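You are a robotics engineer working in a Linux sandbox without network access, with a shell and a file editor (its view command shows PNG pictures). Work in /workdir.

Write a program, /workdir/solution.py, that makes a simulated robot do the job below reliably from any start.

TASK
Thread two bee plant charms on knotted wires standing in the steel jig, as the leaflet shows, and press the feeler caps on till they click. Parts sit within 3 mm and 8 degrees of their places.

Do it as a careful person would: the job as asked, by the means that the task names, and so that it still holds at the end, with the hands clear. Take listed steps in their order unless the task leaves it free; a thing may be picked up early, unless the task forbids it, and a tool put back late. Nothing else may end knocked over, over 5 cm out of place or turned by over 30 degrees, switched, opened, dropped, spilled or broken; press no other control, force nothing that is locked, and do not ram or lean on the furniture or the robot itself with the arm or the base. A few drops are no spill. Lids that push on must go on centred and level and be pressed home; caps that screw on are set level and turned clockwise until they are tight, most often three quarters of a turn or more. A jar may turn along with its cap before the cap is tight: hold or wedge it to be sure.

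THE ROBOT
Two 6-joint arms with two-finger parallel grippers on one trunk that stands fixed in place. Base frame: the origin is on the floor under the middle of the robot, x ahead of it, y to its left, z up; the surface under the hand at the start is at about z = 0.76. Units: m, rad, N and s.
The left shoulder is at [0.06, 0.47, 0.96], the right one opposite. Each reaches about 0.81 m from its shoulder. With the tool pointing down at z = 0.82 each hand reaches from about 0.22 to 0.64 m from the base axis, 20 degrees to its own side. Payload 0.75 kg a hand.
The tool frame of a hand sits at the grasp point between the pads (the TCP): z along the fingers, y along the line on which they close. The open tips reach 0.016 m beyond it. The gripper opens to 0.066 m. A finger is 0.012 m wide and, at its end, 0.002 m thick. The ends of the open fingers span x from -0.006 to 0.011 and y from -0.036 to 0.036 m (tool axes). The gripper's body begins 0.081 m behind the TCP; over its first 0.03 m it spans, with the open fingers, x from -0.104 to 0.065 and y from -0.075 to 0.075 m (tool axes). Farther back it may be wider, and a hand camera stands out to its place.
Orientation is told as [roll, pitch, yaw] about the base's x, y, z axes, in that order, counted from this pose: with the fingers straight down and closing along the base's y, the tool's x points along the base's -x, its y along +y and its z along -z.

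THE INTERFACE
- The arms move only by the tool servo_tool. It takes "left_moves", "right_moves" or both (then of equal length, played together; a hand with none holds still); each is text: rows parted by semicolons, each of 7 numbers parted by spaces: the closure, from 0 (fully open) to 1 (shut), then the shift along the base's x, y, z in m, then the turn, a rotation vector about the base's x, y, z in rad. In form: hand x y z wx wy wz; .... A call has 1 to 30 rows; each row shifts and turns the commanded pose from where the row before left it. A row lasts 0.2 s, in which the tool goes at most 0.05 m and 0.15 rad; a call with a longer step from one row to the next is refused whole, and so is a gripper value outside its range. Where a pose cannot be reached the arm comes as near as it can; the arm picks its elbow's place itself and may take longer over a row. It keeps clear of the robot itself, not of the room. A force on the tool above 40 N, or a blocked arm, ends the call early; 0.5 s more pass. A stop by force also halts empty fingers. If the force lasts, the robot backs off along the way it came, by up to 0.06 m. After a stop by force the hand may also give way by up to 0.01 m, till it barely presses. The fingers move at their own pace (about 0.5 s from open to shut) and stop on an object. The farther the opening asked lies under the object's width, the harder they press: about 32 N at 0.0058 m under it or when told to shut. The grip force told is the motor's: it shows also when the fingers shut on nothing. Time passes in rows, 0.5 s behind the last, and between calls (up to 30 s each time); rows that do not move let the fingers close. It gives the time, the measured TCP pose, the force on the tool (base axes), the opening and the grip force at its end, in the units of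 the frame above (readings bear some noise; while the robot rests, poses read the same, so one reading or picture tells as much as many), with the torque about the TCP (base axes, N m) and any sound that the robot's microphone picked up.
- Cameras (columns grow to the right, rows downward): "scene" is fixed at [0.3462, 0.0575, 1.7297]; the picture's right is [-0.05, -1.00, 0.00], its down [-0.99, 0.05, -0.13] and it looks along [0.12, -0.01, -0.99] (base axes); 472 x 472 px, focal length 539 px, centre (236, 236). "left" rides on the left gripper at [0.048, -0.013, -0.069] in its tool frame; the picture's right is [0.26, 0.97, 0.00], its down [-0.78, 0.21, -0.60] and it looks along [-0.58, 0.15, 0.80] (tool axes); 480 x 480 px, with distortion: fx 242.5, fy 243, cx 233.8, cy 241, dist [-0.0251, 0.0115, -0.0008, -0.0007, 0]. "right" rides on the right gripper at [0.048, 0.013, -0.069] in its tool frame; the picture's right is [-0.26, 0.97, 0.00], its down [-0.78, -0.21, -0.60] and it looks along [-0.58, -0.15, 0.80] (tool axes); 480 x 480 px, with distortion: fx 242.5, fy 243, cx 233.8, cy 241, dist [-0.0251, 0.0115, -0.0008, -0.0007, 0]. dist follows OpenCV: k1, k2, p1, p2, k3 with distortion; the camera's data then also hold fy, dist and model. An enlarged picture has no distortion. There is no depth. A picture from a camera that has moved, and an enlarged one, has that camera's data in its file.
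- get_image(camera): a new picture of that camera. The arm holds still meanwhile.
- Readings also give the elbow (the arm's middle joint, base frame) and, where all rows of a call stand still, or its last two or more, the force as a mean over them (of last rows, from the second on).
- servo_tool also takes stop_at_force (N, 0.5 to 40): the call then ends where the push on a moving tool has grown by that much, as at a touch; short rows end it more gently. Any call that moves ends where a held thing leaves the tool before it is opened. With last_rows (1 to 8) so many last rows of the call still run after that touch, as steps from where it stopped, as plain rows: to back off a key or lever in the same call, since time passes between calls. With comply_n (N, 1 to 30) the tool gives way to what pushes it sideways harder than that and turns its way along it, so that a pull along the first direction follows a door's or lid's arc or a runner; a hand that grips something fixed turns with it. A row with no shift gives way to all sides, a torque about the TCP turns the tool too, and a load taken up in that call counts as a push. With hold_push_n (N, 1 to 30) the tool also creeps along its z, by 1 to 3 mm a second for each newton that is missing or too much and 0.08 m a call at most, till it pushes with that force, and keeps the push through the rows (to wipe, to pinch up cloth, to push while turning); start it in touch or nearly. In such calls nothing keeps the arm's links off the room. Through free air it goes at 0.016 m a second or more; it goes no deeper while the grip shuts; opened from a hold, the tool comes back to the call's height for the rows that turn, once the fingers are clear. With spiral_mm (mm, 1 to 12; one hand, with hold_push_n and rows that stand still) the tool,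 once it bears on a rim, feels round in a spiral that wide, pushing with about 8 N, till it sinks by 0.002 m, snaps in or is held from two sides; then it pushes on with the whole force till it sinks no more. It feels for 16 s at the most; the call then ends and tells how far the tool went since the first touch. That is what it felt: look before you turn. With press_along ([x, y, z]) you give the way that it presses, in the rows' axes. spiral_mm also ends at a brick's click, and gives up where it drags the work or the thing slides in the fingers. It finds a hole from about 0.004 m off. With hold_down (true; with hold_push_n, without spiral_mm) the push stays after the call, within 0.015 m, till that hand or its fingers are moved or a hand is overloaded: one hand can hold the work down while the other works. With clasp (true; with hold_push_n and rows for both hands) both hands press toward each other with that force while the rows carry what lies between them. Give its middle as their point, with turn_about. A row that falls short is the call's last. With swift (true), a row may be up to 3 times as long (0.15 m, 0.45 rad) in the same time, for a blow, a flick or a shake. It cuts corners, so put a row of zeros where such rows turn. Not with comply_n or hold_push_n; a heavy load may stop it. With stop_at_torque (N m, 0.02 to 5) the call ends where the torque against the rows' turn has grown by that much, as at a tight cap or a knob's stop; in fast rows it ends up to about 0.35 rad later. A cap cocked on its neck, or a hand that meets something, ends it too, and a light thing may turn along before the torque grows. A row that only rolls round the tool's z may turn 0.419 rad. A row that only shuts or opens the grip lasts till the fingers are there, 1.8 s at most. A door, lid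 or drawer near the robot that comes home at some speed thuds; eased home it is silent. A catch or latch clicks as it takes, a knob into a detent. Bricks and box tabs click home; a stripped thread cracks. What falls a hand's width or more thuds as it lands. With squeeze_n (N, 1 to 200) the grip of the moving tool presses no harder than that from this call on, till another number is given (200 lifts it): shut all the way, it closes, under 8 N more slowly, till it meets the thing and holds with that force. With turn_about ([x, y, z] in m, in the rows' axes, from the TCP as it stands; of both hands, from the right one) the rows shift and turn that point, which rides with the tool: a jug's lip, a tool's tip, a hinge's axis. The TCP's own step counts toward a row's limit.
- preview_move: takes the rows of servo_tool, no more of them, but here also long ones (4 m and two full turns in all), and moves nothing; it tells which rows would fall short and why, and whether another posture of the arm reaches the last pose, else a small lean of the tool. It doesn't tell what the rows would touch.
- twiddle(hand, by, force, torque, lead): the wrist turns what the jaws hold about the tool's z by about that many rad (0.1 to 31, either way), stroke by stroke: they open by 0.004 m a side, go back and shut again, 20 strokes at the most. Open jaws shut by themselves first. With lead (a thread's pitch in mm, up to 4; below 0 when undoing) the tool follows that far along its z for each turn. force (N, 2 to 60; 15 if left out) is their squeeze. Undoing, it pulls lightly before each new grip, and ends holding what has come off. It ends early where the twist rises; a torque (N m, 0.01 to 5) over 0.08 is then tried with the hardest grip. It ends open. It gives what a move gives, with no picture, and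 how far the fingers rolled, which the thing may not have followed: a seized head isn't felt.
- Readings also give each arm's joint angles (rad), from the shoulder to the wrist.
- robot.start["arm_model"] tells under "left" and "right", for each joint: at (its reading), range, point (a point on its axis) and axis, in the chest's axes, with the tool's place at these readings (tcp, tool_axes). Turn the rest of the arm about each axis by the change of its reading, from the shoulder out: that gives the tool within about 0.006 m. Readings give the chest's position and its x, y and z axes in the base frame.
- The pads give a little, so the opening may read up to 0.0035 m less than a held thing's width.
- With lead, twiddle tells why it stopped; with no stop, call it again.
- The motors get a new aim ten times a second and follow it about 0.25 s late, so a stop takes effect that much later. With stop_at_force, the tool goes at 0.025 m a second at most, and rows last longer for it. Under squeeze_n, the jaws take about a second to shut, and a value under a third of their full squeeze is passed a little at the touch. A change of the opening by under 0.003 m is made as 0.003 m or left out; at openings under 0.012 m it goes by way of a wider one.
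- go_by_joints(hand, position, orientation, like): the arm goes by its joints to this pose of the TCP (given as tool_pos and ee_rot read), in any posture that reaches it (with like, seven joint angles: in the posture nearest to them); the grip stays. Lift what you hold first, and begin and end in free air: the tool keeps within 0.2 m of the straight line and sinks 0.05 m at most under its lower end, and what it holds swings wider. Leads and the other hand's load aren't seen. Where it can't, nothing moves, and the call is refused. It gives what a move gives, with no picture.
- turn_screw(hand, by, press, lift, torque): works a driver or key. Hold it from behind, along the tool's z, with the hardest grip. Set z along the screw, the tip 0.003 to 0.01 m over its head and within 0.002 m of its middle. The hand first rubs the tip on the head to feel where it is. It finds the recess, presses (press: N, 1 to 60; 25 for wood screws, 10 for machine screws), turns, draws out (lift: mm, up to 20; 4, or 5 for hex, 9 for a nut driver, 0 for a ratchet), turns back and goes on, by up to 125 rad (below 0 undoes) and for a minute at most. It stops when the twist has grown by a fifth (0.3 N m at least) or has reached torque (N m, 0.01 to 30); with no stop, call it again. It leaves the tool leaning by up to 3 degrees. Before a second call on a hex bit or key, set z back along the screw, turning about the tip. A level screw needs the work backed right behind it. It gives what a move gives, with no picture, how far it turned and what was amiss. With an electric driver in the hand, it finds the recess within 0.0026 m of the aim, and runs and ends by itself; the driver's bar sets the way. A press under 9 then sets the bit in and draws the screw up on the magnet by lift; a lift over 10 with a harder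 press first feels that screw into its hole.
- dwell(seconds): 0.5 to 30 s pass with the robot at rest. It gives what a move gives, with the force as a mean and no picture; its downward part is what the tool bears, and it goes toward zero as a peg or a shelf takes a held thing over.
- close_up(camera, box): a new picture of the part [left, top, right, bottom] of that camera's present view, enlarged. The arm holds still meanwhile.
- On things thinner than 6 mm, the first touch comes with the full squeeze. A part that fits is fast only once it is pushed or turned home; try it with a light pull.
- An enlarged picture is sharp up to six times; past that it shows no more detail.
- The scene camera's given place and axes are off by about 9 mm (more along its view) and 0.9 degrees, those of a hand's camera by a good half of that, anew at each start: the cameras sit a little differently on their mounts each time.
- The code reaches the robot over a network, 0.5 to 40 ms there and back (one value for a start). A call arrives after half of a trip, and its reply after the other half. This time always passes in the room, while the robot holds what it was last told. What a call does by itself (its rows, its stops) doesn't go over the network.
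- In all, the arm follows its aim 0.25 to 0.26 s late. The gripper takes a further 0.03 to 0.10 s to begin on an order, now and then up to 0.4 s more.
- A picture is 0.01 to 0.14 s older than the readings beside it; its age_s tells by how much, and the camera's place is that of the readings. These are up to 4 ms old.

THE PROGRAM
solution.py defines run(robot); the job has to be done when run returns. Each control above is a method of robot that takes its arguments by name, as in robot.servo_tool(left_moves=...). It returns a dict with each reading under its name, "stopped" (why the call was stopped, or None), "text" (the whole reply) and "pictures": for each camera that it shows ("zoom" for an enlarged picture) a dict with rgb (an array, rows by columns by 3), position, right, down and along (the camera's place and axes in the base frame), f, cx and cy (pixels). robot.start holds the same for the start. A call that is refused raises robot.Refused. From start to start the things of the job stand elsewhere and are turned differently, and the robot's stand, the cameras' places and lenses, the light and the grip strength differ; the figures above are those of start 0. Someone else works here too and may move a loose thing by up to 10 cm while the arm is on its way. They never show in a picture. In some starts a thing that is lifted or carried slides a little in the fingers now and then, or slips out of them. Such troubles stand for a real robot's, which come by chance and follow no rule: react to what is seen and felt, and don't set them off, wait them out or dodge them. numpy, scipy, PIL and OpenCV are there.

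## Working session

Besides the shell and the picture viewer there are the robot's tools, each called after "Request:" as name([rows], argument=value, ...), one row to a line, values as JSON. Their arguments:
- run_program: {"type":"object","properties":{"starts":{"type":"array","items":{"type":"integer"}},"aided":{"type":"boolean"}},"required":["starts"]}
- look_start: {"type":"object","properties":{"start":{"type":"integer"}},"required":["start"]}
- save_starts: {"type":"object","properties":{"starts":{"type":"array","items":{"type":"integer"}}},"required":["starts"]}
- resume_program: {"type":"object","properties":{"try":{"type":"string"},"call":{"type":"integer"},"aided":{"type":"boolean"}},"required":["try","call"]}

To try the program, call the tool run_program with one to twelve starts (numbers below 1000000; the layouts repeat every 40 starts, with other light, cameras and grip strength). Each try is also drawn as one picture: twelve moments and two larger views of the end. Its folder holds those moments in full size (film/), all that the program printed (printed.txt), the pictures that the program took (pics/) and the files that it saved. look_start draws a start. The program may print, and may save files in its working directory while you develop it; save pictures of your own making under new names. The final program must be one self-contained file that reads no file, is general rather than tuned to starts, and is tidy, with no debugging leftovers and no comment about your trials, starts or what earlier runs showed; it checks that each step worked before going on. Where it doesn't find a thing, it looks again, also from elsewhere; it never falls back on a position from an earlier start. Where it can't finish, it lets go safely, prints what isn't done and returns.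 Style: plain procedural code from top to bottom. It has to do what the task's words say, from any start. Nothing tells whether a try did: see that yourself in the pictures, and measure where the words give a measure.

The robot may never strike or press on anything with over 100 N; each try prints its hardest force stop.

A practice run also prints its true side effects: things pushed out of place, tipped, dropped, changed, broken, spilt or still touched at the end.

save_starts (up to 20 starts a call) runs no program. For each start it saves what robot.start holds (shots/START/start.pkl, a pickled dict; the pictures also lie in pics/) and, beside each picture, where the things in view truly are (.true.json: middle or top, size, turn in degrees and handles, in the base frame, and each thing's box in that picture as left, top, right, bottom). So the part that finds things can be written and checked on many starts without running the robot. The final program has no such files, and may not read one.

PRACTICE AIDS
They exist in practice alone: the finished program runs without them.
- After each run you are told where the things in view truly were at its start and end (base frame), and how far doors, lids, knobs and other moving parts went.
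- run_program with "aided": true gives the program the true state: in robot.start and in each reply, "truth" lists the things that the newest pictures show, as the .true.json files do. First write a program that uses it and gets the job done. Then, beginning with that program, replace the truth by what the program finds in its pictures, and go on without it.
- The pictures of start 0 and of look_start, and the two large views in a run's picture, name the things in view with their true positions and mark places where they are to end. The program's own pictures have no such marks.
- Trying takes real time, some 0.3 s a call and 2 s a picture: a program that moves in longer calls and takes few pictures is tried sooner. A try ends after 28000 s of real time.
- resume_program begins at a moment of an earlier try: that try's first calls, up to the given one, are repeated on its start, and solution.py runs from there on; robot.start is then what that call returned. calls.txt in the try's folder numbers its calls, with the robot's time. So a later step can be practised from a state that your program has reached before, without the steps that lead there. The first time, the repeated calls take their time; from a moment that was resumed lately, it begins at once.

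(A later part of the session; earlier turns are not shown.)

```bash
cd /workdir; cat src/25_shapes.py src/30_fit.py
```

```text
# ---------------------------------------------------------------- the parts' shapes

ORDER = ("wire", "tail", "body", "collar", "wings", "head", "cap")
ROUND = ORDER[:4]  # parts that may sit at any turn about the wire
# Height of each part's origin in the finished charm.
SEATS = dict(wire=135.3, tail=73.4, body=89.4, collar=104.3, wings=112.3, head=122.3, cap=133.6)
# Each part has its own frame: origin in the middle of its bead, z along the hole. The finished
# charm has every part's axes parallel to the world's. Profiles list (z, radius) from the bottom up.
PROFILES = {
    "tail": ((-5, 2.3), (-4.15, 3.3), (-2.45, 4.7), (-0.75, 5.5), (0.9, 5.95), (3.35, 6.0), (5, 4.45)),
    "body": ((-11, 2.85), (-10, 4.15), (-8, 5.35), (-4.95, 6.5), (-3.15, 6.9), (0, 7.07), (2.1, 6.95), (4.45, 6.65),
             (8, 5.35), (10, 4.15), (11, 2.85)),
    "collar": ((-3.9, 3.6), (-3.3, 5.4), (-2, 6.35), (0, 6.75), (2, 6.35), (3.3, 5.4), (3.9, 3.6)),
    "wings": ((-4.05, 3.9), (-3.55, 4.5), (3.55, 4.5), (4.05, 3.9)),
    "head": ((-6.03, 2.6), (-5.7, 3.8), (-5, 4.9), (-3.5, 6.08), (-1.8, 6.63), (0, 6.76), (1.8, 6.63), (3.5, 6.08),
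             (5, 4.9), (5.7, 3.8), (6.03, 2.6)),
    "cap": ((-5.25, 3.96), (-3.7, 5.47), (3.3, 5.47), (5.25, 3.45)),
}
BLADE = np.array([(4.65, -1.9), (4.65, 2.5), (12.3, 8.9), (18.3, 11.8), (24.95, 10.35), (27.55, 4.55), (24.75, -2.25),
                  (18.3, -5.8), (10.45, -5.4)])
FEELER = np.array([7.5, 16.3])
MOUTH = 1.87  # radius of a hole at the bead's face
HOLES, COUNTERSINK = (35.0, -35.0), 2.6  # the holes lie along the jig's y
WIRE, KNOT = 121.0, (-71.8, -66.9)  # the wire's frame lies at its top
# How an outline's inside differs from its outside in (brightness, warmth); zeros stand for any way.
DARK, LIGHT, WARM, COLD, ANY = (-1.0, 0.3), (1.0, 0.0), (0.0, 0.8), (-0.7, -0.3), (0.0, 0.0)


def turned(profile, count=36):
    angles = np.linspace(0, 2 * np.pi, count, endpoint=False)
    return np.vstack([np.c_[radius * np.cos(angles), radius * np.sin(angles), np.full(count, z)] for z, radius in profile])


def ball(centre, radius, count=20):
    return centre + turned([(radius * np.sin(a), radius * np.cos(a)) for a in np.linspace(-1.4, 1.4, count // 2)], count)


def planes_of(points, margin=0.0):
    """The faces of a convex solid as rows (outward normal, offset), moved outward by a margin."""
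    return np.unique(ConvexHull(points).equations.round(2), axis=0) - [0, 0, 0, margin]


def blade(side, inset, thickness):
    sides = unit(np.roll(BLADE, -1, 0) - BLADE)
    corners = BLADE + inset * (sides - np.roll(sides, 1, 0)) / np.abs(np.linalg.det(np.stack([sides, np.roll(sides, 1, 0)], 1)))[:, None]
    return np.array([(x, y * side, z) for y, z in corners for x in (-thickness / 2, thickness / 2)])


def make_shape(kind):
    """A part as convex pieces with their contrasts and weights, the solids that hide things, and balls that fill it."""
    if kind == "wire":
        knot = [(z, 2.7) for z in KNOT]
        return dict(pieces=[(turned([(0, 0.7), (-WIRE, 0.7)], 12), ANY, 1), (turned(knot), ANY, 1)], solids=[planes_of(turned(knot, 12))],
                    balls=np.array([(0, 0, z, 1.5) for z in np.linspace(-WIRE + 1.5, 0, 21)] + [(0, 0, np.mean(KNOT), 3.5)]))
    if kind == "jig":
        top = np.array([(x * JIG[0], y * JIG[1], JIG_TOP) for x in (-1, 1) for y in (-1, 1)])
        pieces = [(top, ANY, 1)] + [(turned([(JIG_TOP, COUNTERSINK)]) + [0, y, 0], ANY, 2) for y in HOLES]
        return dict(pieces=pieces, solids=[], balls=np.c_[top * 0.6 + 0.4 * JIG_TOP * UP, np.full(4, 25)])
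    profile = np.array(PROFILES[kind])
    (bottom, _), (top, _), radius = profile[0], profile[-1], profile[:, 1].max()
    pieces = [(turned(profile), dict(tail=DARK, head=DARK, wings=ANY).get(kind, WARM), 1)]
    pieces += [(turned([(z, MOUTH)], 24), ANY, 2) for z in (bottom, top)[:1 if kind == "cap" else 2]]
    solids = [planes_of(turned(profile, 12), -0.05)]
    balls = [(0, 0, z, min(radius, top)) for z in np.unique([min(bottom + radius, 0), 0, max(top - radius, 0)])]
    if radius > top + 1:
        balls += [(*place, top) for place in turned([(0, radius - top)], 6)]
    if kind in ("tail", "wings", "cap"):
        pieces += [(turned([crease]), ANY, 0.6) for crease in dict(tail=profile[-2:], wings=profile[::3], cap=profile)[kind]]
    if kind == "body":
        bands = ((0, 4, WARM), (3, 5, COLD), (4, 7, WARM), (6, 8, COLD), (7, 11, WARM))
        pieces[:1] = [(turned(profile[first:last]), contrast, 1) for first, last, contrast in bands]
    for side in (1, -1):
        if kind == "head":
            pieces.append((carry(spin(2, np.pi + side * 0.48) @ shift([6.85, 0, 0.9]) @ spin(1, np.pi / 2 - 0.1),
                                 turned([(0, 1.57), (0.4, 1.0)], 12)), LIGHT, 3))
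        if kind == "cap":
            pieces.append((ball(np.r_[0, FEELER * [side, 1]], 1.5), DARK, 2))
            solids.append(planes_of(ball(np.r_[0, FEELER * [side, 1]], 1.4, 8)))
            balls += [(0, side * y, z, size) for y, z, size in ((1.6, 6.5, 1), (2.3, 9, 1), (3.3, 11.5, 1), (5, 14, 1), (*FEELER, 1.7))]
        if kind == "wings":
            pieces += [(blade(side, 0, 0.5), DARK, 0.6), (blade(side, 0.85, 0.02), LIGHT, 0.6)]
            solids.append(planes_of(blade(side, 1.1, 0.04)))
            balls += [(0, side * y, z, 1.5) for y, z in np.vstack([BLADE, (BLADE + np.roll(BLADE, 1, 0)) / 2, BLADE / 2 + [8, 1.5]]) * 0.94 + [1, 0.2]]
    return dict(pieces=pieces, solids=solids, balls=np.array(balls, float))


SHAPES = {kind: make_shape(kind) for kind in (*PROFILES, "wire", "jig")}


def load_balls(kind, pose):
    balls = SHAPES[kind]["balls"]
    return np.c_[carry(pose, balls[:, :3]), balls[:, 3]]


def thing_boxes(thing):
    balls = load_balls(thing["kind"], thing["pose"])
    return boxes(balls[:, :3], 0, balls[:, 3] + thing.get("doubt", 0))


def finger_points(opening, side, depths):
    sections = [(depth, finger_section(depth, opening)) for depth in depths]
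    return np.array([(x, side * y, TIP - depth) for depth, (low, high, inner, outer) in sections
                     for x in (low, high) for y in (inner, outer)])


def finger_solids(opening, margin):
    return [planes_of(finger_points(opening, side, depths), margin) for side in (1, -1) for depths in ((0, 34), (34, 55, 85))]


def fingers_shape(opening):
    fingers = [finger_points(opening, side, (0, 34)) - PAD for side in (1, -1)]
    return dict(pieces=[(points, DARK, 1) for points in fingers], solids=[planes_of(points, -0.1) for points in fingers],
                balls=np.array([(0, side * opening / 2, -10, 12) for side in (1, -1)]))


def moved_planes(pose, planes):
    normals = planes[:, :3] @ pose[:3, :3].T
    return np.c_[normals, planes[:, 3] - normals @ pose[:3, 3]]


def screens(view, without=()):
    """The solids that may hide something in a view: bench, fingers and parts."""
    found = [np.c_[np.vstack([np.eye(3), -np.eye(3)]), np.r_[-box[:3], box[:3]] - np.tile(box[3:6], 2)] for box in bench()[1:5]]
    found[1][2, 3] += 0.5  # so that the jig doesn't hide its own top
    for hand, (joints, opening) in view["arms"].items():
        own = hand == view["camera"]
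        tool = view["pose"] @ inverse(ARM[hand]["mount"]) if own else tool_pose(hand, joints)
        found += [moved_planes(tool, planes) for planes in finger_solids(opening, 0.25 if own else 0.7)]
    for thing in STATE["things"]:
        if all(thing is not skip for skip in without):
            found += [moved_planes(thing["pose"], planes) for planes in SHAPES[thing["kind"]]["solids"]]
    return found


def hidden(eye, points, solids):
    """Which points lie behind or in a solid, seen from the eye; one column for each solid."""
    planes, firsts = np.float32(np.vstack(solids)), np.cumsum([0] + [len(planes) for planes in solids[:-1]])
    start, end = planes @ np.float32([*eye, 1]), np.float32(points) @ planes[:, :3].T + planes[:, 3]
    share = start / (start - end + 1e-9)
    enter = np.maximum.reduceat(np.where(start > 0, np.where(end < 0, share, 2), 0), firsts, 1)
    return enter < np.minimum.reduceat(np.where((start <= 0) & (end > 0), share, 1), firsts, 1)


# ---------------------------------------------------------------- fitting shapes to pictures

CHANCE, SURE = 0.3, 0.55  # the edge scores that clutter reaches, and from which a fit is believed


def scale_at(view, point):
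    """Pixels to the millimetre."""
    return view["f"] / max(carry(inverse(view["pose"]), point)[2], 10)


def tone_slopes(rgb, blur):
    """Slopes of brightness and warmth along the rows, then down the columns."""
    logs = np.log(cv2.GaussianBlur(rgb, (0, 0), blur) + 10)
    tones = logs @ np.float32([[0.33, 0.5], [0.33, 0.5], [0.33, -1]])
    return np.dstack([cv2.Sobel(tones, -1, 1, 0, scale=0.125), cv2.Sobel(tones, -1, 0, 1, scale=0.125)])


def edge_strength(slopes, normals, contrast):
    """How strong an edge with these outward normals and this contrast is."""
    across = slopes[..., :2] * normals[..., :1] + slopes[..., 2:] * normals[..., 1:]
    along = slopes[..., 2:] * normals[..., :1] - slopes[..., :2] * normals[..., 1:]
    signed = -(across * contrast).sum(-1) - 1.2 * np.abs((along * contrast).sum(-1))
    return np.maximum(np.where(np.any(contrast, -1), signed, 0.7 * (length(across) - 1.2 * length(along))), 0)


def near_screens(view, kind, pose, without, reach):
    """Those screens of a view that come near a part."""
    balls = load_balls(kind, pose)
    solids = screens(view, without)
    grown = [planes - [0, 0, 0, reach + balls[:, 3].max()] for planes in solids]
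    return [planes for planes, near in zip(solids, hidden(view["pose"][:3, 3], balls[:, :3], grown).any(0)) if near]


def outline(view, shape, pose, solids, spacing):
    """The visible outline: world points, pixels, outward normals in the picture, and the piece of each."""
    rows, seen_from = [], inverse(view["pose"]) @ pose
    for number, (points, _, _) in enumerate(shape["pieces"]):
        local = carry(seen_from, points)
        flat = local[:, :2] * (max(seen_from[2, 3], 10) / np.maximum(local[:, 2:], 10))
        loop = cv2.convexHull(np.float32(flat), returnPoints=False)[:, 0]
        ahead = np.r_[loop[1:], loop[0]]
        sides = flat[ahead] - flat[loop]
        lengths = np.hypot(*sides.T) + 1e-9
        run = np.cumsum(lengths)
        at = np.arange(spacing / 2, run[-1], spacing)
        side = np.searchsorted(run, at)
        share = ((run[side] - at) / lengths[side])[:, None]
        rows.append(np.hstack([points[loop[side]] * share + points[ahead[side]] * (1 - share),
                               sides[side, ::-1] * [1, -1] / lengths[side, None], np.full((len(at), 1), number)]))
    rows = np.vstack(rows)
    points = carry(pose, rows[:, :3])
    pixels = project(view, points)
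    solids = solids + [moved_planes(pose, planes) for planes in shape["solids"]]
    shown = in_picture(view, pixels) & ~hidden(view["pose"][:3, 3], points, solids).any(1)
    return points[shown], pixels[shown], rows[shown, 3:5], rows[shown, 5].astype(int)


def edge_maps(view, at, half, contrasts, slack):
    """Edge scores around a point at 3 px/mm, for each contrast and 16 directions, spread by slack mm."""
    step, size = scale_at(view, at) / 3, int(6 * half)
    corner = project(view, at) - step * size / 2
    grid = corner + step * np.stack(np.meshgrid(np.arange(size), np.arange(size)), -1)
    slopes = tone_slopes(sample(cv2.GaussianBlur(view["rgb"], (0, 0), 0.4 * step), grid), 0.5)
    maps = []
    for contrast in contrasts:
        for angle in np.arange(16) * np.pi / 8:
            strength = edge_strength(slopes, np.float32([np.cos(angle), np.sin(angle)]), np.float32(contrast))
            score = strength / (strength + 0.04)
            for _ in range(int(3 * slack)):
                score = np.maximum(score, cv2.dilate(score, np.ones((3, 3))) * (1 - 0.12 / slack))
            maps.append(score - cv2.blur(score, (31, 31)) * 0.5 - CHANCE / 2)
    return np.array(maps), corner, step


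def search(kind, guesses, views, reach, without, rounds):
    """The best poses of a part near some guesses at one place, and the best guess of each tilt. Shifts go up to reach."""
    shape, at = SHAPES[kind], guesses[0][:3, 3]
    contrasts = sorted({contrast for _, contrast, _ in shape["pieces"]})
    layers = np.array([16 * contrasts.index(contrast) for _, contrast, _ in shape["pieces"]])
    weights = np.array([weight for _, _, weight in shape["pieces"]], np.float32)
    shifts = np.stack(np.meshgrid(*[np.linspace(-far, far, 2 * int(far / 0.7) + 1) for far in reach]), -1).reshape(-1, 3)
    half = max(length(points).max() for points, _, _ in shape["pieces"]) + 1.5 * length(reach) + 6
    tables = []
    for view in views:
        maps, corner, step = edge_maps(view, at, half, contrasts, 1.2)
        moves = np.round((project(view, at + shifts) - project(view, at)) / step / 2) @ [2, 2 * maps.shape[2]]
        moves, which = np.unique(moves.astype(int), return_inverse=True)
        tables.append((view, near_screens(view, kind, guesses[0], without, 20), maps, corner, step, moves, which))

    def tried(pose):
        pose, total = frame(pose[:3, :3], at), -0.3 * length(shifts / (np.array(reach) + 0.1)) ** 2
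        for view, solids, maps, corner, step, moves, which in tables:
            _, pixels, normals, pieces = outline(view, shape, pose, solids, 1.0)
            layer = layers[pieces] + np.round(np.arctan2(normals[:, 1], normals[:, 0]) * 8 / np.pi).astype(int) % 16
            places = np.round((pixels - corner) / step).astype(int) @ [1, maps.shape[2]] + layer * maps[0].size
            total = total + (weights[pieces] @ maps.take(places[:, None] + moves, mode="clip"))[which]
        return total.max(), shift(shifts[total.argmax()]) @ pose

    found = sorted((tried(guess) for guess in guesses), key=lambda trial: -trial[0])
    by_tilt = {round(pose[2, 2], 1): pose for _, pose in found[::-1]}
    for count, spread in rounds:
        found = sorted(found, key=lambda trial: -trial[0])[:count]
        for number in range(len(found)):
            for _ in range(12 if spread else 0):
                trial = tried(nudged(found[number][1], np.r_[RNG.normal(0, spread, 3), 0, 0, 0]))
                found[number] = max(found[number], trial, key=lambda trial: trial[0])
    return [pose for _, pose in found] + list(by_tilt.values())


def refine(kind, pose, views, spread=(0.15, 0.15, 0.15, 3, 3, 3), without=(), reaches=(1.2, 1.2, 0.8, 0.8, 0.5, 0.35, 0.35)):
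    """Draws a part's outline onto the nearest edges. Each view may be off by its slack.

    Returns the pose, the mean edge score in all and in each view, how much outline each view shows, the
    evidence over chance in all and for each piece, and the views' offsets.
    """
    shape, start, offsets = SHAPES[kind], pose, np.zeros((len(views), 2))
    contrasts, weights = (np.array([piece[column] for piece in shape["pieces"]]) for column in (1, 2))
    solids = [near_screens(view, kind, pose, without, 3) for view in views]
    prior = np.r_[spread, np.repeat([view["slack"] for view in views], 2)] ** -2.0
    for reach in reaches:
        rows, gaps_seen, trust, scores, counts, owners = [], [], [], [], [], []
        for number, view in enumerate(views):
            points, pixels, normals, pieces = outline(view, shape, pose, solids[number], 0.4)
            if len(points) == 0:
                continue
            scale, places = scale_at(view, pose[:3, 3]), np.linspace(-reach, reach, 25)
            line = pixels[:, None] + scale * (offsets[number] + places[:, None] * normals[:, None])
            strength = edge_strength(sample(view["slopes"], line), normals[:, None], contrasts[pieces, None])
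            gap, best = peak(np.sqrt(strength) * np.exp(-0.7 * (places / reach) ** 2), places)
            slopes = pixel_slopes(view, points, normals) / scale
            rows.append(np.hstack([np.cross(points - pose[:3, 3], slopes), slopes, np.kron(np.eye(len(views))[number], normals)]))
            gaps_seen.append(gap)
            trust.append(weights[pieces] * best ** 2 / (best ** 2 + 0.02))
            nearby = strength[:, np.abs(places) <= max(0.15, 1 / scale)].max(1)
            scores.append(nearby / (nearby + 0.012))
            counts.append(weights[pieces] * 0.4)
            owners.append(np.c_[pieces, np.full(len(pieces), number)])
        if not rows:
            nothing = np.zeros(len(views))
            return dict(pose=start, score=0.0, evidence=0.0, offsets=offsets, shown=nothing, scores=nothing, pieces=0 * weights)
        rows, gap, trust, scores, counts, owners = (np.concatenate(part) for part in (rows, gaps_seen, trust, scores, counts, owners))
        change, so_far = np.zeros(len(prior)), np.r_[twist_between(start, pose), offsets.ravel()]
        for width in (1.0, 0.5, 0.35, 0.35):
            weight = trust / (1 + ((gap - rows @ change) / (width * reach)) ** 2) ** 2 / 0.4 ** 2
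            normal = rows.T @ (rows * weight[:, None]) + np.diag(prior)
            change = np.linalg.solve(normal, rows.T @ (weight * gap) - prior * so_far)
        pose, offsets = nudged(pose, change[:6]), offsets + change[6:].reshape(-1, 2)
    shown = np.bincount(owners[:, 1], counts, len(views))
    return dict(pose=pose, score=scores @ counts / counts.sum(), evidence=(scores - CHANCE) @ counts, offsets=offsets,
                shown=shown, scores=np.bincount(owners[:, 1], scores * counts, len(views)) / (shown + 1),
                pieces=np.bincount(owners[:, 0], (scores - CHANCE) * counts, len(weights)))


def believed(fit, evidence=60):
    return fit["score"] > SURE and fit["evidence"] > evidence


def borne_out(fit, score):
    """Whether each view that should show a fair length of the outline does so."""
    return ((fit["scores"] > score) | (fit["shown"] < 7)).all()


def shown_by_all(fit, shown):
    """Whether every view shows some mm of the outline clearly."""
    return fit["score"] > SURE and (fit["scores"] > 0.5).all() and (fit["shown"] > shown).all()


def best_fit(fits):
    return max(fits, key=lambda fit: fit["evidence"])


def resting_turns(kind):
    """The ways in which a part may stand or lie."""
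    tilts, steps = {"wings": ((0, 20, 90, 110, 180, -20, -90, -110), 12), "cap": ((0, 80, 105, 130, -80, -105, -130), 9),
                    "tail": ((0, 60, 100, 180, -60, -100), 6), "head": ((0, 90, 180, -90), 6)}.get(kind, ((0, 90), 8))
    turns = [spin(2, yaw) @ spin(1, np.radians(tilt)) for tilt in tilts
             for yaw in np.arange(steps if tilt % 180 or kind in ("wings", "cap") else 1) * np.pi / steps]
    return [turn @ spin(2, angle) for turn in turns for angle in np.arange(12 if kind == "head" else 1) * np.pi / 6]


def identify(kind, place, views, reach, without, upright):
    """The pose of a part that is near a place, upright or else turned in any way."""
    def best_of(poses):
        return best_fit(refine(kind, pose, views, without=without) for pose in poses)

    guesses = [shift(place) @ turn for turn in resting_turns(kind) if turn[2, 2] > 0.99 or not upright]
    fit = best_of(search(kind, guesses, views, reach, without, ((4, 0.1),) if upright else ((12, 0.15), (4, 0.07))))
    spins = 24 if kind in ("head", "cap") else 1
    spun = [fit["pose"] @ spin(2, angle) @ spin(0, flip) for angle in np.arange(spins) * np.pi / 12 for flip in (0, np.pi)]
    return best_fit([fit, best_of(search(kind, spun, views, (1.5, 1.5, 1.5), without, ((6, 0.07),)))])


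def refit(thing, views, reach, turn, pose=None):
    """The pose of a thing that may have shifted by up to reach, and turned by about turn, from its last or a given pose."""
    kind, pose = thing["kind"], thing["pose"] if pose is None else pose
    if kind == "wire":
        guesses, spread = [shift(place) @ pose for place in ring_places(reach, 1.2)], (turn / 4, turn / 4, 0.001, reach, reach, reach)
    else:
        turns = [nudged(pose, np.r_[way * turn, 0, 0, 0]) for way in np.vstack([np.eye(3), -np.eye(3)]) if turn > 0.12]
        guesses = [pose] + search(kind, [pose] + turns, views, (reach,) * 3, [thing], ((1 + len(turns) // 2, turn / 1.5),))
        spread = (turn,) * 3 + (reach / 2,) * 3
    fit = best_fit(refine(kind, guess, views, spread, [thing]) for guess in guesses)
    if kind in ROUND:
        fit["pose"] = fit["pose"] @ spin(2, -yaw_of(inverse(pose) @ fit["pose"]))
    mark(views, kind, fit); log("  refit", kind, show(fit["pose"]), twist_between(pose, fit["pose"]) * [57, 57, 57, 1, 1, 1], fit["scores"], round(fit["evidence"]))  #DEV
    return fit


def ring_places(reach, spacing):
    """Level shifts that cover a disc."""
    return np.vstack([np.zeros(3)] + [turned([(0, ring * spacing)], 6 * ring) for ring in range(1, round(reach / spacing) + 1)])


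def wire_aside(wire, view, reach):
    """The level direction across a view, and how far along it a standing wire's foot and top show from where they were."""
    pose, places = wire["pose"], np.arange(-reach - 3, reach + 3.1, 0.2)
    across = unit(np.cross(UP, view["pose"][:3, 3] - pose[:3, 3]))
    ends = np.stack(np.meshgrid(np.arange(-2.4, 2.5, 0.4), np.arange(-reach, reach + 0.1, 0.2)), -1).reshape(-1, 2)
    points, _, normals, _ = outline(view, SHAPES["wire"], pose, near_screens(view, "wire", pose, [wire], 3), 0.5)
    if len(points) == 0:
        return across, np.zeros(2)
    pixels = project(view, points[:, None] + places[:, None] * across)
    strength = edge_strength(sample(view["slopes"], pixels), normals[:, None], np.zeros(2)) * in_picture(view, pixels)
    down = -carry(inverse(pose), points)[:, 2] / (WIRE - 25)
    columns = np.round((ends @ [down, 1 - down] - places[0]) / 0.2).astype(int).clip(0, len(places) - 1)
    total = (strength / (strength + 0.012))[np.arange(len(points)), columns].sum(1) - ((ends / [1.5, reach / 2]) ** 2).sum(1)
    return across, ends[total.argmax()]


def fit_wire(wire, views, reach):
    """The pose of a standing wire whose top may have leant over by up to reach since it was last seen."""
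    across, aside = (np.array(column) for column in zip(*[wire_aside(wire, view, reach) for view in views]))
    foot, top = np.linalg.solve(across.T @ across + 0.01 * np.eye(3), across.T @ aside).T
    guess = nudged(wire["pose"], np.r_[np.cross(UP, top - foot) / (WIRE - 25), top])
    fit = best_fit(refine("wire", guess @ shift(rise * UP), views, (0.008, 0.008, 0.001, 1, 1, 0.7), [wire], (0.8, 0.6, 0.4, 0.3))
                   for rise in (0, -1.3, 1.3, -2.6, 2.6, 3.9))
    mark(views, "wire", fit); log("  wire", show(fit["pose"]), fit["scores"], fit["shown"], round(fit["evidence"]))  #DEV
    return fit


def fit_jig(views, reach):
    """The pose of the jig, which may have slid by up to reach since it was last seen."""
    guesses = [STATE["jig"] @ spin(2, angle) for angle in np.arange(-reach, reach + 0.1, 2) / 100]
    guesses = [STATE["jig"]] + search("jig", guesses, views, (reach, reach, 0), (), ((3, 0),))
    fit = best_fit(refine("jig", guess, views, (1e-4, 1e-4, 0.03, 2, 2, 0.3)) for guess in guesses)
    mark(views, "jig", fit); log("  jig", show(fit["pose"]), fit["scores"], round(fit["evidence"]))  #DEV
    return fit


def aligned(view, holder):
    """The view with its camera moved so that the other hand's fingers show where that hand's joints put them."""
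    SHAPES["fingers"] = fingers_shape(ARM[holder]["opening"])
    pads, bare = tool_pose(holder) @ shift(PAD), dict(view, slack=0.01, arms={view["camera"]: view["arms"][view["camera"]]})
    guesses = [pads] + search("fingers", [pads], [bare], (3.5, 3.5, 3.5), (), ())
    fit = best_fit(refine("fingers", guess, [bare], (1e-3,) * 3 + (1.5,) * 3) for guess in guesses)
    moved = fit["pose"][:3, 3] - pads[:3, 3]
    sight = unit(pads[:3, 3] - view["pose"][:3, 3])
    moved -= sight * (moved @ sight)
    log("  aligned", moved, round(fit["score"], 2), round(fit["evidence"]))  #DEV
    if fit["evidence"] < 8:
        return dict(view, slack=1.2)
    realign(view, shift(-moved) @ view["pose"])  #DEV
    return dict(view, pose=shift(-moved) @ view["pose"], slack=0.25 if fit["score"] > 0.5 else 0.8)
```

```bash
cd /workdir; cat src/35_survey.py src/40_grips.py
```

```text
# ---------------------------------------------------------------- finding and inspecting parts

TABLE = np.array([[-160.0, -380.0], [195.0, 380.0]])  # the part of the table that is searched
SURVEY_POSES = ((-130, 90, 250, -10, 0, 0), (-110, 220, 200, -60, -10, -30), (10, 90, 230, -35, 35, -130), (20, 120, 230, -50, 35, 130))


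def parts(kind, threaded=False):
    return [thing for thing in STATE["things"] if thing["kind"] == kind and ("hole" in thing) == threaded]


def missing():
    return [kind for kind in ORDER if len(parts(kind)) + len(parts(kind, True)) < 2]


def stack(hole):
    """The wire at a hole of the jig and the parts on it, from the bottom up."""
    return [thing for kind in ORDER for thing in parts(kind, True) if thing["hole"] == hole]


def open_holes(kind):
    return [hole for hole in (0, 1) if len(stack(hole)) == ORDER.index(kind)]


def seat(kind, hole, turn=0.0):
    return STATE["jig"] @ shift([0, HOLES[hole], SEATS[kind]]) @ spin(2, turn)


def lean_through(hole, point):
    """Leans the wire at a hole, with the parts on it, so that it runs through a world point."""
    foot = carry(seat("wire", hole), (12 - WIRE) * UP)
    axis = nudged(shift(foot), np.r_[np.cross(UP, unit(point - foot)), 0, 0, 0])
    for thing in stack(hole):
        thing["pose"] = axis @ shift((SEATS[thing["kind"]] - foot[2]) * UP) @ spin(2, yaw_of(thing["pose"]))


def middle_of(thing):
    return carry(thing["pose"], dict(wire=np.mean(KNOT), wings=3, cap=5, jig=JIG_TOP).get(thing["kind"], 0) * UP)


def span_of(thing):
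    return dict(wire=75, wings=72, cap=40, jig=130).get(thing["kind"], 34) + 2 * thing["doubt"]


def nearer_hand(place):
    return "left" if carry(inverse(ARM["left"]["base"]), place)[1] > 0 else "right"


def free_hand(place):
    """The hand that is to look at a place; the other one goes out of its way."""
    hand = nearer_hand(place)
    hand = OTHER[hand] if ARM[hand]["held"] else hand
    park(OTHER[hand])
    return hand


def look_from_elsewhere(hand, thing, eyes, elevations, facing, span):
    """One more close picture of a thing, from another side than some earlier eyes; none if there is no such place."""
    at = middle_of(thing)
    covered = unit(np.reshape(eyes, (-1, 3)) - at)
    marks = at + ring_places(4, 4) + np.outer([0, 3, -3, 3, -3, 3, -3], UP)
    placed = place_camera(hand, marks, span_of(thing) * 0.6, (110, 110 + max(span, 110)), elevations,
                          lambda sides: 4 * np.exp(5 * (np.abs(sides @ covered.T) - 1)).sum(1) - sides @ facing, [thing])
    return [look(hand, at, span)] if placed else []


def eyes_of(views):
    return [view["pose"][:3, 3] for view in views]


def tidy_pose(kind, pose):
    """Of the poses that look the same, the one with the part's y level and its z up, or else toward the nearer shoulder."""
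    inward = unit(shoulder_of(nearer_hand(pose[:3, 3])) - pose[:3, 3]) * [1, 1, 0]
    if kind in ("body", "collar") and pose[:3, 2] @ (UP + 0.5 * inward) < 0:
        pose = pose @ spin(0, np.pi)
    return pose @ spin(2, np.arctan2(pose[2, 1], pose[2, 0])) if kind in ROUND and abs(pose[2, 2]) < 0.9 else pose


def inspect(thing, kinds=()):
    """Finds the kind and the exact pose of a thing that is within its doubt of where it is thought to be."""
    hand, views = free_hand(thing["pose"][:3, 3]), []
    upright = "hole" in thing or thing["kind"] == "wire"
    elevations, front = ((5, 50), np.array([-1.0, 0, 0])) if upright else ((20, 75), np.zeros(3))
    for _ in range(2):
        for _ in range(2):
            views += look_from_elsewhere(hand, thing, eyes_of(views), elevations, front, span_of(thing))
        if len(views) < 2:
            return False
        reach = (thing["doubt"] + 2, thing["doubt"] + 2, 3 if upright else 5)
        if thing["kind"] == "wire":
            fit = dict(fit_wire(thing, views[-2:], 6), kind="wire")
        else:
            fit = best_fit(dict(identify(kind, thing["pose"][:3, 3], views[-2:], reach, [thing], upright), kind=kind)
                           for kind in kinds or [thing["kind"]])
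        mark(views[-2:], fit["kind"], fit); log("inspect", fit["kind"], show(fit["pose"]), round(fit["score"], 2), fit["scores"], round(fit["evidence"]), fit["pieces"].round())  #DEV
        seen = believed(fit, 35 if upright else 45 if fit["kind"] in ("tail", "collar") else 60)
        if (seen and fit["scores"].min() > 0.5) or (fit["evidence"] < 20 and not upright):
            break
        if not upright:
            thing["pose"] = fit["pose"]
    if not seen:
        return False
    thing.update(kind=fit["kind"], pose=fit["pose"], doubt=0)
    views = views[-2:]
    for extra in range(4 if thing["kind"] == "head" else 0):
        if fit["pieces"][-2:].sum() > 35:
            break
        facing = -2 * thing["pose"][:3, 0] * (extra % 2 == 0)
        views += look_from_elsewhere(hand, thing, eyes_of(views), (15, 75), facing, span_of(thing))
        fit = identify("head", thing["pose"][:3, 3], views, (2, 2, 2), [thing], upright)
        mark(views, "head", fit); log("  eyes", show(fit["pose"]), round(fit["score"], 2), fit["pieces"].round())  #DEV
        thing["pose"] = fit["pose"]
    thing["pose"] = tidy_pose(thing["kind"], thing["pose"])
    return True


def find_jig():
    """Looks where the jig has got to, and how the wires lean in it."""
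    jig, views = dict(kind="jig", pose=STATE["jig"], doubt=10), []
    for wire in parts("wire", True):
        wire["doubt"] = 12
    hand = free_hand(jig["pose"][:3, 3])
    for reach in (8, 20, 45):
        while len(views) < 2 and (more := look_from_elsewhere(hand, jig, eyes_of(views), (35, 75), -UP, 150 + reach)):
            views += more
        fit = fit_jig(views, reach) if views else None
        if fit and shown_by_all(fit, 60) and believed(fit, 100):
            STATE["jig"] = shift(-fit["pose"][2, 3] * UP) @ fit["pose"]
            break
        views = views[1:]
    for wire in parts("wire", True):
        lean_through(wire["hole"], seat("wire", wire["hole"])[:3, 3])
        wire["doubt"] = 3
    for wire in parts("wire", True):
        inspect(wire)
        lean_through(wire["hole"], wire["pose"][:3, 3])


def seen_in_place(thing, hole):
    """Looks whether a part sits at its place at a hole of the jig. It counts as being there until it is forgotten."""
    thing.update(pose=seat(thing["kind"], hole), hole=hole, doubt=3)
    STATE["things"] = all_but(thing) + [thing]
    if not inspect(thing) or thing["pose"][2, 3] < SEATS[thing["kind"]] - 2.5:
        return False
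    if thing["kind"] == "wire":
        lean_through(hole, thing["pose"][:3, 3])
    return True


def odd_pixels(view):
    """How far each pixel differs in brightness and warmth from the bare surface around it, and which surface it shows."""
    eye, size = view["pose"][:3, 3], len(view["rgb"])
    ways = rays(view, np.stack(np.meshgrid(*[np.arange(0.5, size, 2)] * 2), -1))
    solids = screens(view) + [planes_of([*peg, 0] + turned([(0, 5.5), (17, 5.5), (22, 1.5)], 6)) for peg in PEGS]
    tones = np.log(cv2.GaussianBlur(view["rgb"], (0, 0), 0.5) + 10) @ np.float32([[0.33, 0.5], [0.33, 0.5], [0.33, -1]])
    odd, surfaces = np.zeros_like(tones), np.zeros((size, size))
    for number, height in enumerate((0, MAT_TOP, JIG_TOP), 1):
        points = eye + ways * (height - eye[2]) / np.minimum(ways[..., 2:], -0.05)
        bare = [np.abs(carry(inverse(STATE["table"]), points)[..., :2] - TABLE.mean(0)) < np.ptp(TABLE, axis=0) / 2, np.abs(points[..., :2]) < MAT,
                np.abs(carry(inverse(STATE["jig"]), points)[..., :2]) < JIG - 2][number - 1].all(-1)
        if bare.any():
            shaded = gaps(points[bare], np.zeros(1), bench()[number:]) < 5
            bare[bare] = ~shaded & ~hidden(eye, points[bare] + 0.2 * UP, solids).any(1)
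        bare = cv2.erode(cv2.resize(np.float32(bare), (size, size), interpolation=cv2.INTER_NEAREST), np.ones((3, 3)))
        weight = bare
        for blur, slack in ((30, 0.3), (16, 0.15), (9, 0.1)):
            usual = cv2.GaussianBlur(tones * weight[..., None], (0, 0), blur) / (cv2.GaussianBlur(weight, (0, 0), blur)[..., None] + 1e-9)
            weight = bare / (1 + (length(tones - usual) / slack) ** 2) ** 2
        odd, surfaces = odd + (tones - usual) * bare[..., None], np.where(bare, number, surfaces)
    return odd, surfaces


def survey_map(views):
    """A grid of places just over the bench, and at each how much the views show there: anything, warm colour, black."""
    grid = np.stack(np.meshgrid(*[np.arange(low, high, 2.0) for low, high in TABLE.T], [6.0], indexing="ij"), -1)[:, :, 0]
    grid = carry(STATE["table"], grid)
    on_jig = (np.abs(carry(inverse(STATE["jig"]), grid)[..., :2]) < JIG).all(-1)
    grid[..., 2] += np.where(on_jig, JIG_TOP, (np.abs(grid[..., :2]) < BOARD).all(-1) * MAT_TOP)
    votes = np.zeros((*on_jig.shape, 4))
    for view in views:
        odd, surfaces = odd_pixels(view)
        unlike_shade = np.where(surfaces == 2, odd.max(-1), length(odd))
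        signs = np.dstack([np.clip(unlike_shade / 0.15 - 1, 0, 1), odd[..., 1] > 0.6, (odd[..., 0] < -0.7) & (odd[..., 1] < 0.6), surfaces > 0])
        pixels, depth = project(view, grid), carry(inverse(view["pose"]), grid)[..., 2]
        weight = in_picture(view, pixels) * (depth > 50) * np.minimum(250 / length(grid - view["pose"][:3, 3]), 1) ** 2
        for high in (False, True):
            shown = cv2.GaussianBlur(np.float32(signs * ((surfaces == 3) == high)[..., None]), (0, 0), 1.2)
            votes += sample(shown, pixels) * (weight * (on_jig == high))[..., None]
    votes = cv2.GaussianBlur(votes, (0, 0), 1.5)
    return grid, votes[..., :3] / (votes[..., 3:] + 0.03 * len(views))


def survey_views():
    """Whole pictures of the bench from both hands, each time from somewhat different places."""
    views = []
    for hand in HANDS:
        park(OTHER[hand])
        shape_fingers(hand, 66)
        for row in SURVEY_POSES:
            if travel(hand, posture(hand, *RNG.normal(row, [12, 12, 5, 8, 3, 8]))):
                views.append(look(hand))
    return views


def survey(views, tried):
    """Looks closely at the likeliest places in some whole pictures until no part is missing, but at none for a third time."""
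    grid, votes = survey_map(views)
    strength = votes.sum(-1) * np.where((grid[..., 0] < 135) & (np.abs(grid[..., 1]) < 290), 1, 0.3)
    peaks = np.argwhere((strength == cv2.dilate(strength, np.ones((9, 9)))) & (strength > 0.22))
    keep_map(grid, votes)  #DEV
    for row, column in sorted(peaks, key=lambda peak: -strength[tuple(peak)])[:22]:
        place, (_, warm, black) = grid[row, column], votes[row, column]
        if not missing() or any(length(load_balls(thing["kind"], thing["pose"])[:, :3] - place).min() < 9 for thing in STATE["things"]):
            continue
        if sum(length(place - earlier) < 6 for earlier in tried) > 1:
            continue
        tried.append(place)
        log("candidate", place, votes[row, column])  #DEV
        groups = [("body", "cap", "collar", "tail")] if warm > 0.15 else [("head", "tail"), ("wings",)][::1 if black > 0.25 else -1]
        for kinds in groups:
            kinds = [kind for kind in kinds if kind in missing() or kind in ("body", "cap", "head")]
            thing = dict(kind=(kinds or ["wings"])[-1], pose=shift(place), doubt=6)
            for _ in range(3 if "wings" in kinds else 0):
                weight = (length(grid - thing["pose"][:3, 3]) < 28) * np.clip(votes[..., 0] - 0.1 - votes[..., 1], 1e-6, 0.3)
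                thing.update(pose=shift(np.tensordot(weight, grid) / weight.sum()), doubt=16)
            if set(kinds) & set(missing()) and inspect(thing, kinds):
                STATE["things"] = [other for other in STATE["things"] if length(other["pose"][:3, 3] - thing["pose"][:3, 3]) > 5] + [thing]
                break


def find_parts(kind):
    """Makes sure that the loose parts of a kind are known exactly, and searches the bench for any that are gone."""
    tried = []
    for attempt in range(4):
        for thing in parts(kind):
            if (thing["doubt"] or len(parts(kind)) + len(parts(kind, True)) > 2) and not inspect(thing):
                forget(thing)
        for hole in open_holes(kind) if attempt == 2 else ():
            if kind in missing() and not seen_in_place(thing := dict(kind=kind), hole):
                forget(thing)
        if kind not in missing():
            break
        survey(follow_board(survey_views()), tried)
    return parts(kind)


# ---------------------------------------------------------------- choosing grips

DROPS = dict(wire=0, tail=12, body=12, collar=12, wings=2.5, head=4, cap=0)  # how far above its seat each part is let go
# How each part rests on a flat surface: its tilt and its turn about its own axis in degrees, and the height of its origin.
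RESTS = dict(wire=((90, 0, 3.2),), tail=((0, 0, 5), (90, 0, 6)), body=((0, 0, 11), (90, 0, 7)), collar=((0, 0, 3.9),),
             head=((0, 0, 6), *((90, turn, 6.8) for turn in range(0, 360, 12))), cap=((0, 0, 5.3), (105, 0, 6.3), (-105, 0, 6.3)),
             wings=((0, 0, 5.8), (116, 0, 5.9), (-116, 0, 5.9), *((tilt, turn, 4.7) for tilt in (90, -90) for turn in (8, -8))))
# Places of a part between the pads, from their middle, each with its cost.
PADS = (((0, 0, -0.8), 0), ((0, 0, 0.5), 0.3), ((2, 0, 0.3), 0.5), ((-2, 0, 0.3), 0.5), ((0, 0, 1.5), 1.2))
TURNS = np.radians(np.arange(0, 360, 12))
RELAY = 3.0  # the cost of laying a part down and taking it anew


def pinches(kind):
    """The ways to pinch a part: the fingers' line as a frame's y, the two points of touch, a cost, whether the hole stays free."""
    if kind == "wings":
        ways = [(spin(2, np.pi / 2 + slant), [[-4.5, 0, 0], [4.5, 0, 0]] @ spin(2, -slant)[:3, :3], 2 * abs(slant), True) for slant in (0, 0.3, -0.3)]
        ways += [(spin(2, np.pi / 2), [[-0.5, y, 4], [0.5, y, 4]], 3.5, True) for y in (19, -19)]
        ways += [(spin(0, slant), [[0, 27.55, 4.55], [0, -27.55, 4.55]], 6 + 8 * abs(slant), True) for slant in (0, 0.07, -0.07)]
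        for y, top, bottom, cost in ((0, 4.05, -4.05, 0.3), (18.3, 11.8, -5.8, 0.8), (-18.3, 11.8, -5.8, 0.8)):
            ways += [(spin(1, slant) @ spin(0, np.pi / 2), [[0, y, top], [0, y, bottom]], cost + 3 * abs(slant), y != 0 and abs(slant) < 0.3)
                     for slant in (0, 0.2, -0.2, 0.4, -0.4)]
        return ways + [(line @ spin(2, np.pi), ends[::-1], *rest) for line, ends, *rest in ways]
    profile = np.array(PROFILES.get(kind, [(z, 2.7) for z in KNOT]))
    rim, ways = np.array([(0, side * radius, z) for z, radius in profile for side in (1, -1)]), []
    for slant in dict(wire=[0], body=[0, 18, -18, 90, -90], cap=[0, 30, -30, 55, -55], head=[0, 30, -30, 60, -60, 90, -90]).get(kind, [0, 90, -90]):
        line = spin(0, np.radians(slant))
        ends = [rim[reach > reach.max() - 0.15].mean(0) for reach in (rim @ line[:3, 1], -rim @ line[:3, 1])]
        ways += [(turn @ line, carry(turn, ends), 0.6 * (slant != 0), slant == 0) for turn in spin(2, TURNS[:1 if abs(slant) == 90 else None])]
    return ways


def frills(kind, pose):
    """A part's feelers or wings as obstacles."""
    balls = load_balls(kind, pose)
    thin = (balls[:, 3] < 2) & (kind in ("wings", "cap"))
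    return boxes(balls[thin, :3], 0, balls[thin, 3] - 1)


def make_grips(kind):
    """All the ways to hold a part: its pose in the tool frame, its width, a cost, and whether the hole stays free."""
    rows, pitches = [], spin(1, np.radians(np.arange(0, 360, 7.5)))
    for line, ends, cost, free in pinches(kind):
        grips = pitches @ inverse(frame(line[:3, :3], np.mean(ends, 0)))
        touch = np.abs(carry(grips, ends[0]))
        grips = shift(PAD - touch[:, 2:] * UP) @ grips
        fingers = np.array(finger_balls(2 * touch[0, 1] + 2))
        room = gaps(carry(inverse(grips), fingers[:, :3]), fingers[:, 3], frills(kind, np.eye(4))).min(1)
        rows += [(grip, round(2 * touch[0, 1]), cost, free) for grip in grips[(room > 0) & (touch[:, 0] < 3.2)]]
    return {name: np.array(column) for name, column in zip(("grip", "width", "cost", "free"), zip(*rows))}


GRIPS = {kind: make_grips(kind) for kind in ORDER}


def present_grip(thing):
    return dict(grip=thing["grip"][None], width=np.array([thing["width"]]), cost=np.zeros(1), free=np.array([thing["free"]]))


def surroundings(things):
    return np.vstack([bench()] + [thing_boxes(thing) for thing in things])


def strain(joints):
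    """A cost for postures near the ends of the joints' ranges; infinite where there is no posture."""
    room = np.minimum(joints - JOINT_LOW, JOINT_HIGH - joints)
    return np.nan_to_num((4 * np.maximum(0.25 - room, 0) + 15 * np.maximum(0.1 - room, 0)).sum(-1), nan=np.inf)


def reach_cost(hand, tools, openings, things, lifts=(0, 12, 35), need=(0.4, 3.0)):
    """The cost of coming straight down to each tool pose. Less room than need[0] is barred, more than need[1] is free."""
    joints = np.array([joints_for(hand, shift(lift * UP) @ tools) for lift in lifts])
    cost = np.where(np.ptp(joints, axis=0).max(-1) < 0.6, strain(joints).max(0), np.inf)
    room = np.where(np.isfinite(cost), need[1], -1)
    for opening in np.unique(openings):
        for postures in joints:
            tried = (room >= need[0]) & (openings == opening)
            if tried.any():
                room[tried] = np.minimum(room[tried], clearance(hand, postures[tried], opening, things, far=need[1]))
    return cost + np.where(room < need[0], np.inf, 2 * (1 - room / need[1]) ** 2)


def lifts_of(thing):
    """Heights on the way up from a grip on a thing, up to where the hand is clear of it."""
    return (0, 20, 45) if thing["kind"] == "wire" else (0, 5, 12, 22, 35) + (55,) * ("hole" in thing)


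def pick_cost(hand, thing, others):
    """For each grip, the cost of taking a part from among others, the exact grip, and how wide the fingers open for it."""
    kind, grips = thing["kind"], GRIPS[thing["kind"]]
    bead = load_balls(kind, thing["pose"])[SHAPES[kind]["balls"][:, 3] > 2]
    things = np.vstack([surroundings(others), frills(kind, thing["pose"]), boxes(bead[:, :3], 0, bead[:, 3] - 0.8)])
    costs, exact, openings = np.full(len(grips["cost"]), np.inf), grips["grip"].copy(), grips["width"].copy()
    tools = thing["pose"] @ inverse(grips["grip"])
    likely = np.flatnonzero((tools[:, 2, 2] < 0.1) & (np.abs(tools[:, 2, 1]) < 0.5) & ~np.isnan(joints_for(hand, tools)[:, 0]))
    for spare, extra in ((9, 0), (6, 0.3), (3.5, 1.0), (2, 2.0)):
        for pad, more in PADS:
            tried = likely[costs[likely] > extra + more]
            moved = shift(pad) @ grips["grip"][tried]
            cost = extra + more + reach_cost(hand, thing["pose"] @ inverse(moved), grips["width"][tried] + spare, things,
                                             lifts_of(thing))
            if kind == "cap":  # fingers that reach below a cap would come to bear on the head bead
                cost += np.maximum(moved[:, :3, 2] @ pad, 0)
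            better = cost < costs[tried]
            tried = tried[better]
            costs[tried], exact[tried], openings[tried] = cost[better], moved[better], grips["width"][tried] + spare
    costs += grips["cost"] + 3 * np.maximum(np.abs(tools[:, 2, 1]) - 0.1, 0)
    for failed in thing.get("failed", []):
        costs += 2 * np.exp(-((tools[:, :3, :3] - failed[:3, :3]) ** 2).sum((1, 2)) / 0.3)
    return costs, exact, openings


def blindness(hand, kind, grips):
    """For each grip, the share of the wire under the held part that the fingers hide from the hand's own camera."""
    marks, shares = carry(grips["grip"], mouth_of(kind) - np.outer(np.arange(6, 37, 5), UP)), np.zeros(len(grips["width"]))
    for width in np.unique(grips["width"]):
        behind = hidden(ARM[hand]["mount"][:3, 3], marks[grips["width"] == width].reshape(-1, 3), finger_solids(width, 1.0)).any(1)
        shares[grips["width"] == width] = behind.reshape(-1, marks.shape[1]).mean(1)
    return shares


def thread_cost(hand, thing, hole, grips, slack=-1.0):
    """For each grip, the cost of threading a part at a hole of the jig, and its turn for it. It may be let go higher by the slack."""
    kind, others = thing["kind"], [other for other in all_but(thing) if other.get("hole") != hole]
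    things = surroundings(others + [dict(kind=other["kind"], pose=seat(other["kind"], hole, yaw_of(other["pose"]))) for other in stack(hole)[1:]])
    turns = TURNS if kind in ROUND else np.array([0] if kind == "head" else [0, np.pi])
    attitudes = np.round(grips["grip"][:, :3, 2] if kind in ROUND else grips["grip"][:, :3].reshape(-1, 12), 3)
    _, firsts, which = np.unique(np.c_[attitudes + 0.0, grips["width"]], axis=0, return_index=True, return_inverse=True)
    tools = seat(kind, hole, turns)[:, None] @ inverse(grips["grip"][firsts])
    low, high = DROPS[kind] + slack, 45 if kind == "wire" else SEATS["wire"] + 20 - PROFILES[kind][0][0] - SEATS[kind]
    openings = np.tile(grips["width"][firsts] + 4, len(turns))
    costs = reach_cost(hand, tools.reshape(-1, 4, 4), openings, things, np.linspace(low, high, 4), (0.5, 6)).reshape(len(turns), -1)
    sight = unit(carry(tools, PAD) - carry(tools, ARM[hand]["mount"][:3, 3]))
    costs += (np.maximum(-np.degrees(np.arcsin(sight[..., 2])) - 25, 0) / 40) ** 2 + 4 * np.maximum(tools[..., 2, 2] + 0.3, 0)
    best = tools[costs.argmin(0), np.arange(len(firsts))][which.ravel()] @ grips["grip"]
    costs = np.where(grips["free"], costs.min(0)[which.ravel()], np.inf)
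    if kind != "wire":
        costs += 12 * np.maximum(blindness(hand, kind, grips) - 0.5, 0)
        for grip in STATE["in_vain"].get((kind, hand, hole), []):
            costs += 2.5 * np.exp(-((carry(grips["grip"], [10 * UP, -10 * UP]) - carry(grip, [10 * UP, -10 * UP])) ** 2).sum((1, 2)) / 40)
    return costs, yaw_of(inverse(STATE["jig"]) @ best)


def free_spots(thing):
    """Places with room to lay a part down: beside each arm, and between the arms."""
    middle = (inverse(STATE["table"]) @ ARM["left"]["base"])[1, 3]
    places = np.stack(np.meshgrid(np.arange(-128, 60, 6.0), np.arange(-310, 311, 6.0), [0.0]), -1).reshape(-1, 3)
    grid = carry(STATE["table"], places)
    grid[:, 2] = (np.abs(grid[:, :2]) < BOARD).all(1) * MAT_TOP
    edge = np.abs((np.abs(grid[:, :2]) - BOARD).max(1))
    room = gaps(grid + 5 * UP, np.full(1, 20.0), np.delete(surroundings(all_but(thing)), [0, 1], 0)) + 20
    need = dict(wings=31, cap=22).get(thing["kind"], 18)
    penalty = np.where(np.minimum(room, edge) < need, np.inf, 4 * (50 - room) + 4 * np.maximum(35 - edge, 0))
    anchors = [(-70, 255), (-70, -255), (-122, middle + 130), (-122, middle - 130), (-122, middle), (-47, middle)]
    return grid[np.unique([(penalty + length(places[:, :2] - anchor)).argmin() for anchor in anchors])]


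def resting_poses(kind):
    """The poses in which a part can be laid down at the origin."""
    middle = shift(-np.mean(KNOT) * UP * (kind == "wire"))
    return np.array([shift(height * UP) @ spin(2, yaw) @ spin(1, np.radians(tilt)) @ spin(2, np.radians(turn)) @ middle
                     for tilt, turn, height in RESTS[kind] for yaw in TURNS[:1 if kind in ROUND and tilt == 0 else None]])


def lay_costs(hand, thing, spots, poses, grips, tilt=0.1, drop=1.0):
    """Pairs of a resting pose and a grip with the pads about upright, and the cost of each pair a drop over each spot."""
    backs = inverse(grips["grip"])
    pairs = np.nonzero((np.abs(poses[:, 2, :3] @ backs[:, :3, 1].T) < tilt) & (poses[:, 2, :3] @ backs[:, :3, 2].T < -0.4))
    tools, widths = poses[pairs[0]] @ backs[pairs[1]], grips["width"][pairs[1]]
    _, firsts, which = np.unique(np.c_[tools[:, :3].reshape(-1, 12).round(2) + 0.0, widths], axis=0, return_index=True, return_inverse=True)
    things = surroundings(all_but(thing))
    costs = [reach_cost(hand, shift(spot + drop * UP) @ tools[firsts], widths[firsts] + 8, things)[which.ravel()] for spot in spots]
    lying = 1.0 * (poses[pairs[0], 2, 2] < 0.5) * (thing["kind"] != "wings")
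    return *pairs, np.reshape(costs, (len(spots), -1)) + lying


def plan_relays(thing, hole):
    """The least cost of getting a part threaded from each resting pose at each free spot, and from each grip of each hand."""
    kind, grips = thing["kind"], GRIPS[thing["kind"]]
    from_grip = {hand: thread_cost(hand, thing, hole, grips)[0] for hand in HANDS}
    spots, poses = free_spots(thing), resting_poses(kind)
    tables, from_rest = {hand: lay_costs(hand, thing, spots, poses, grips) for hand in HANDS}, np.full((len(spots), len(poses)), np.inf)
    for _ in range(3):
        for hand, (pose, grip, costs) in tables.items():
            for spot in range(len(spots)):
                np.minimum.at(from_rest[spot], pose, costs[spot] + grips["cost"][grip] + from_grip[hand][grip])
        for hand, (pose, grip, costs) in tables.items():
            np.minimum.at(from_grip[hand], grip, (costs + from_rest[:, pose]).min(0) + RELAY)
    return dict(from_grip=from_grip, spots=spots, poses=poses, from_rest=from_rest)


def best_pick(picks, onward):
    """The cheapest of all hands' grips, given the cost of going on from each: cost, hand, grip's number."""
    return min(((picks[hand][0] + onward[hand]).min(), hand, (picks[hand][0] + onward[hand]).argmin()) for hand in HANDS)
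```

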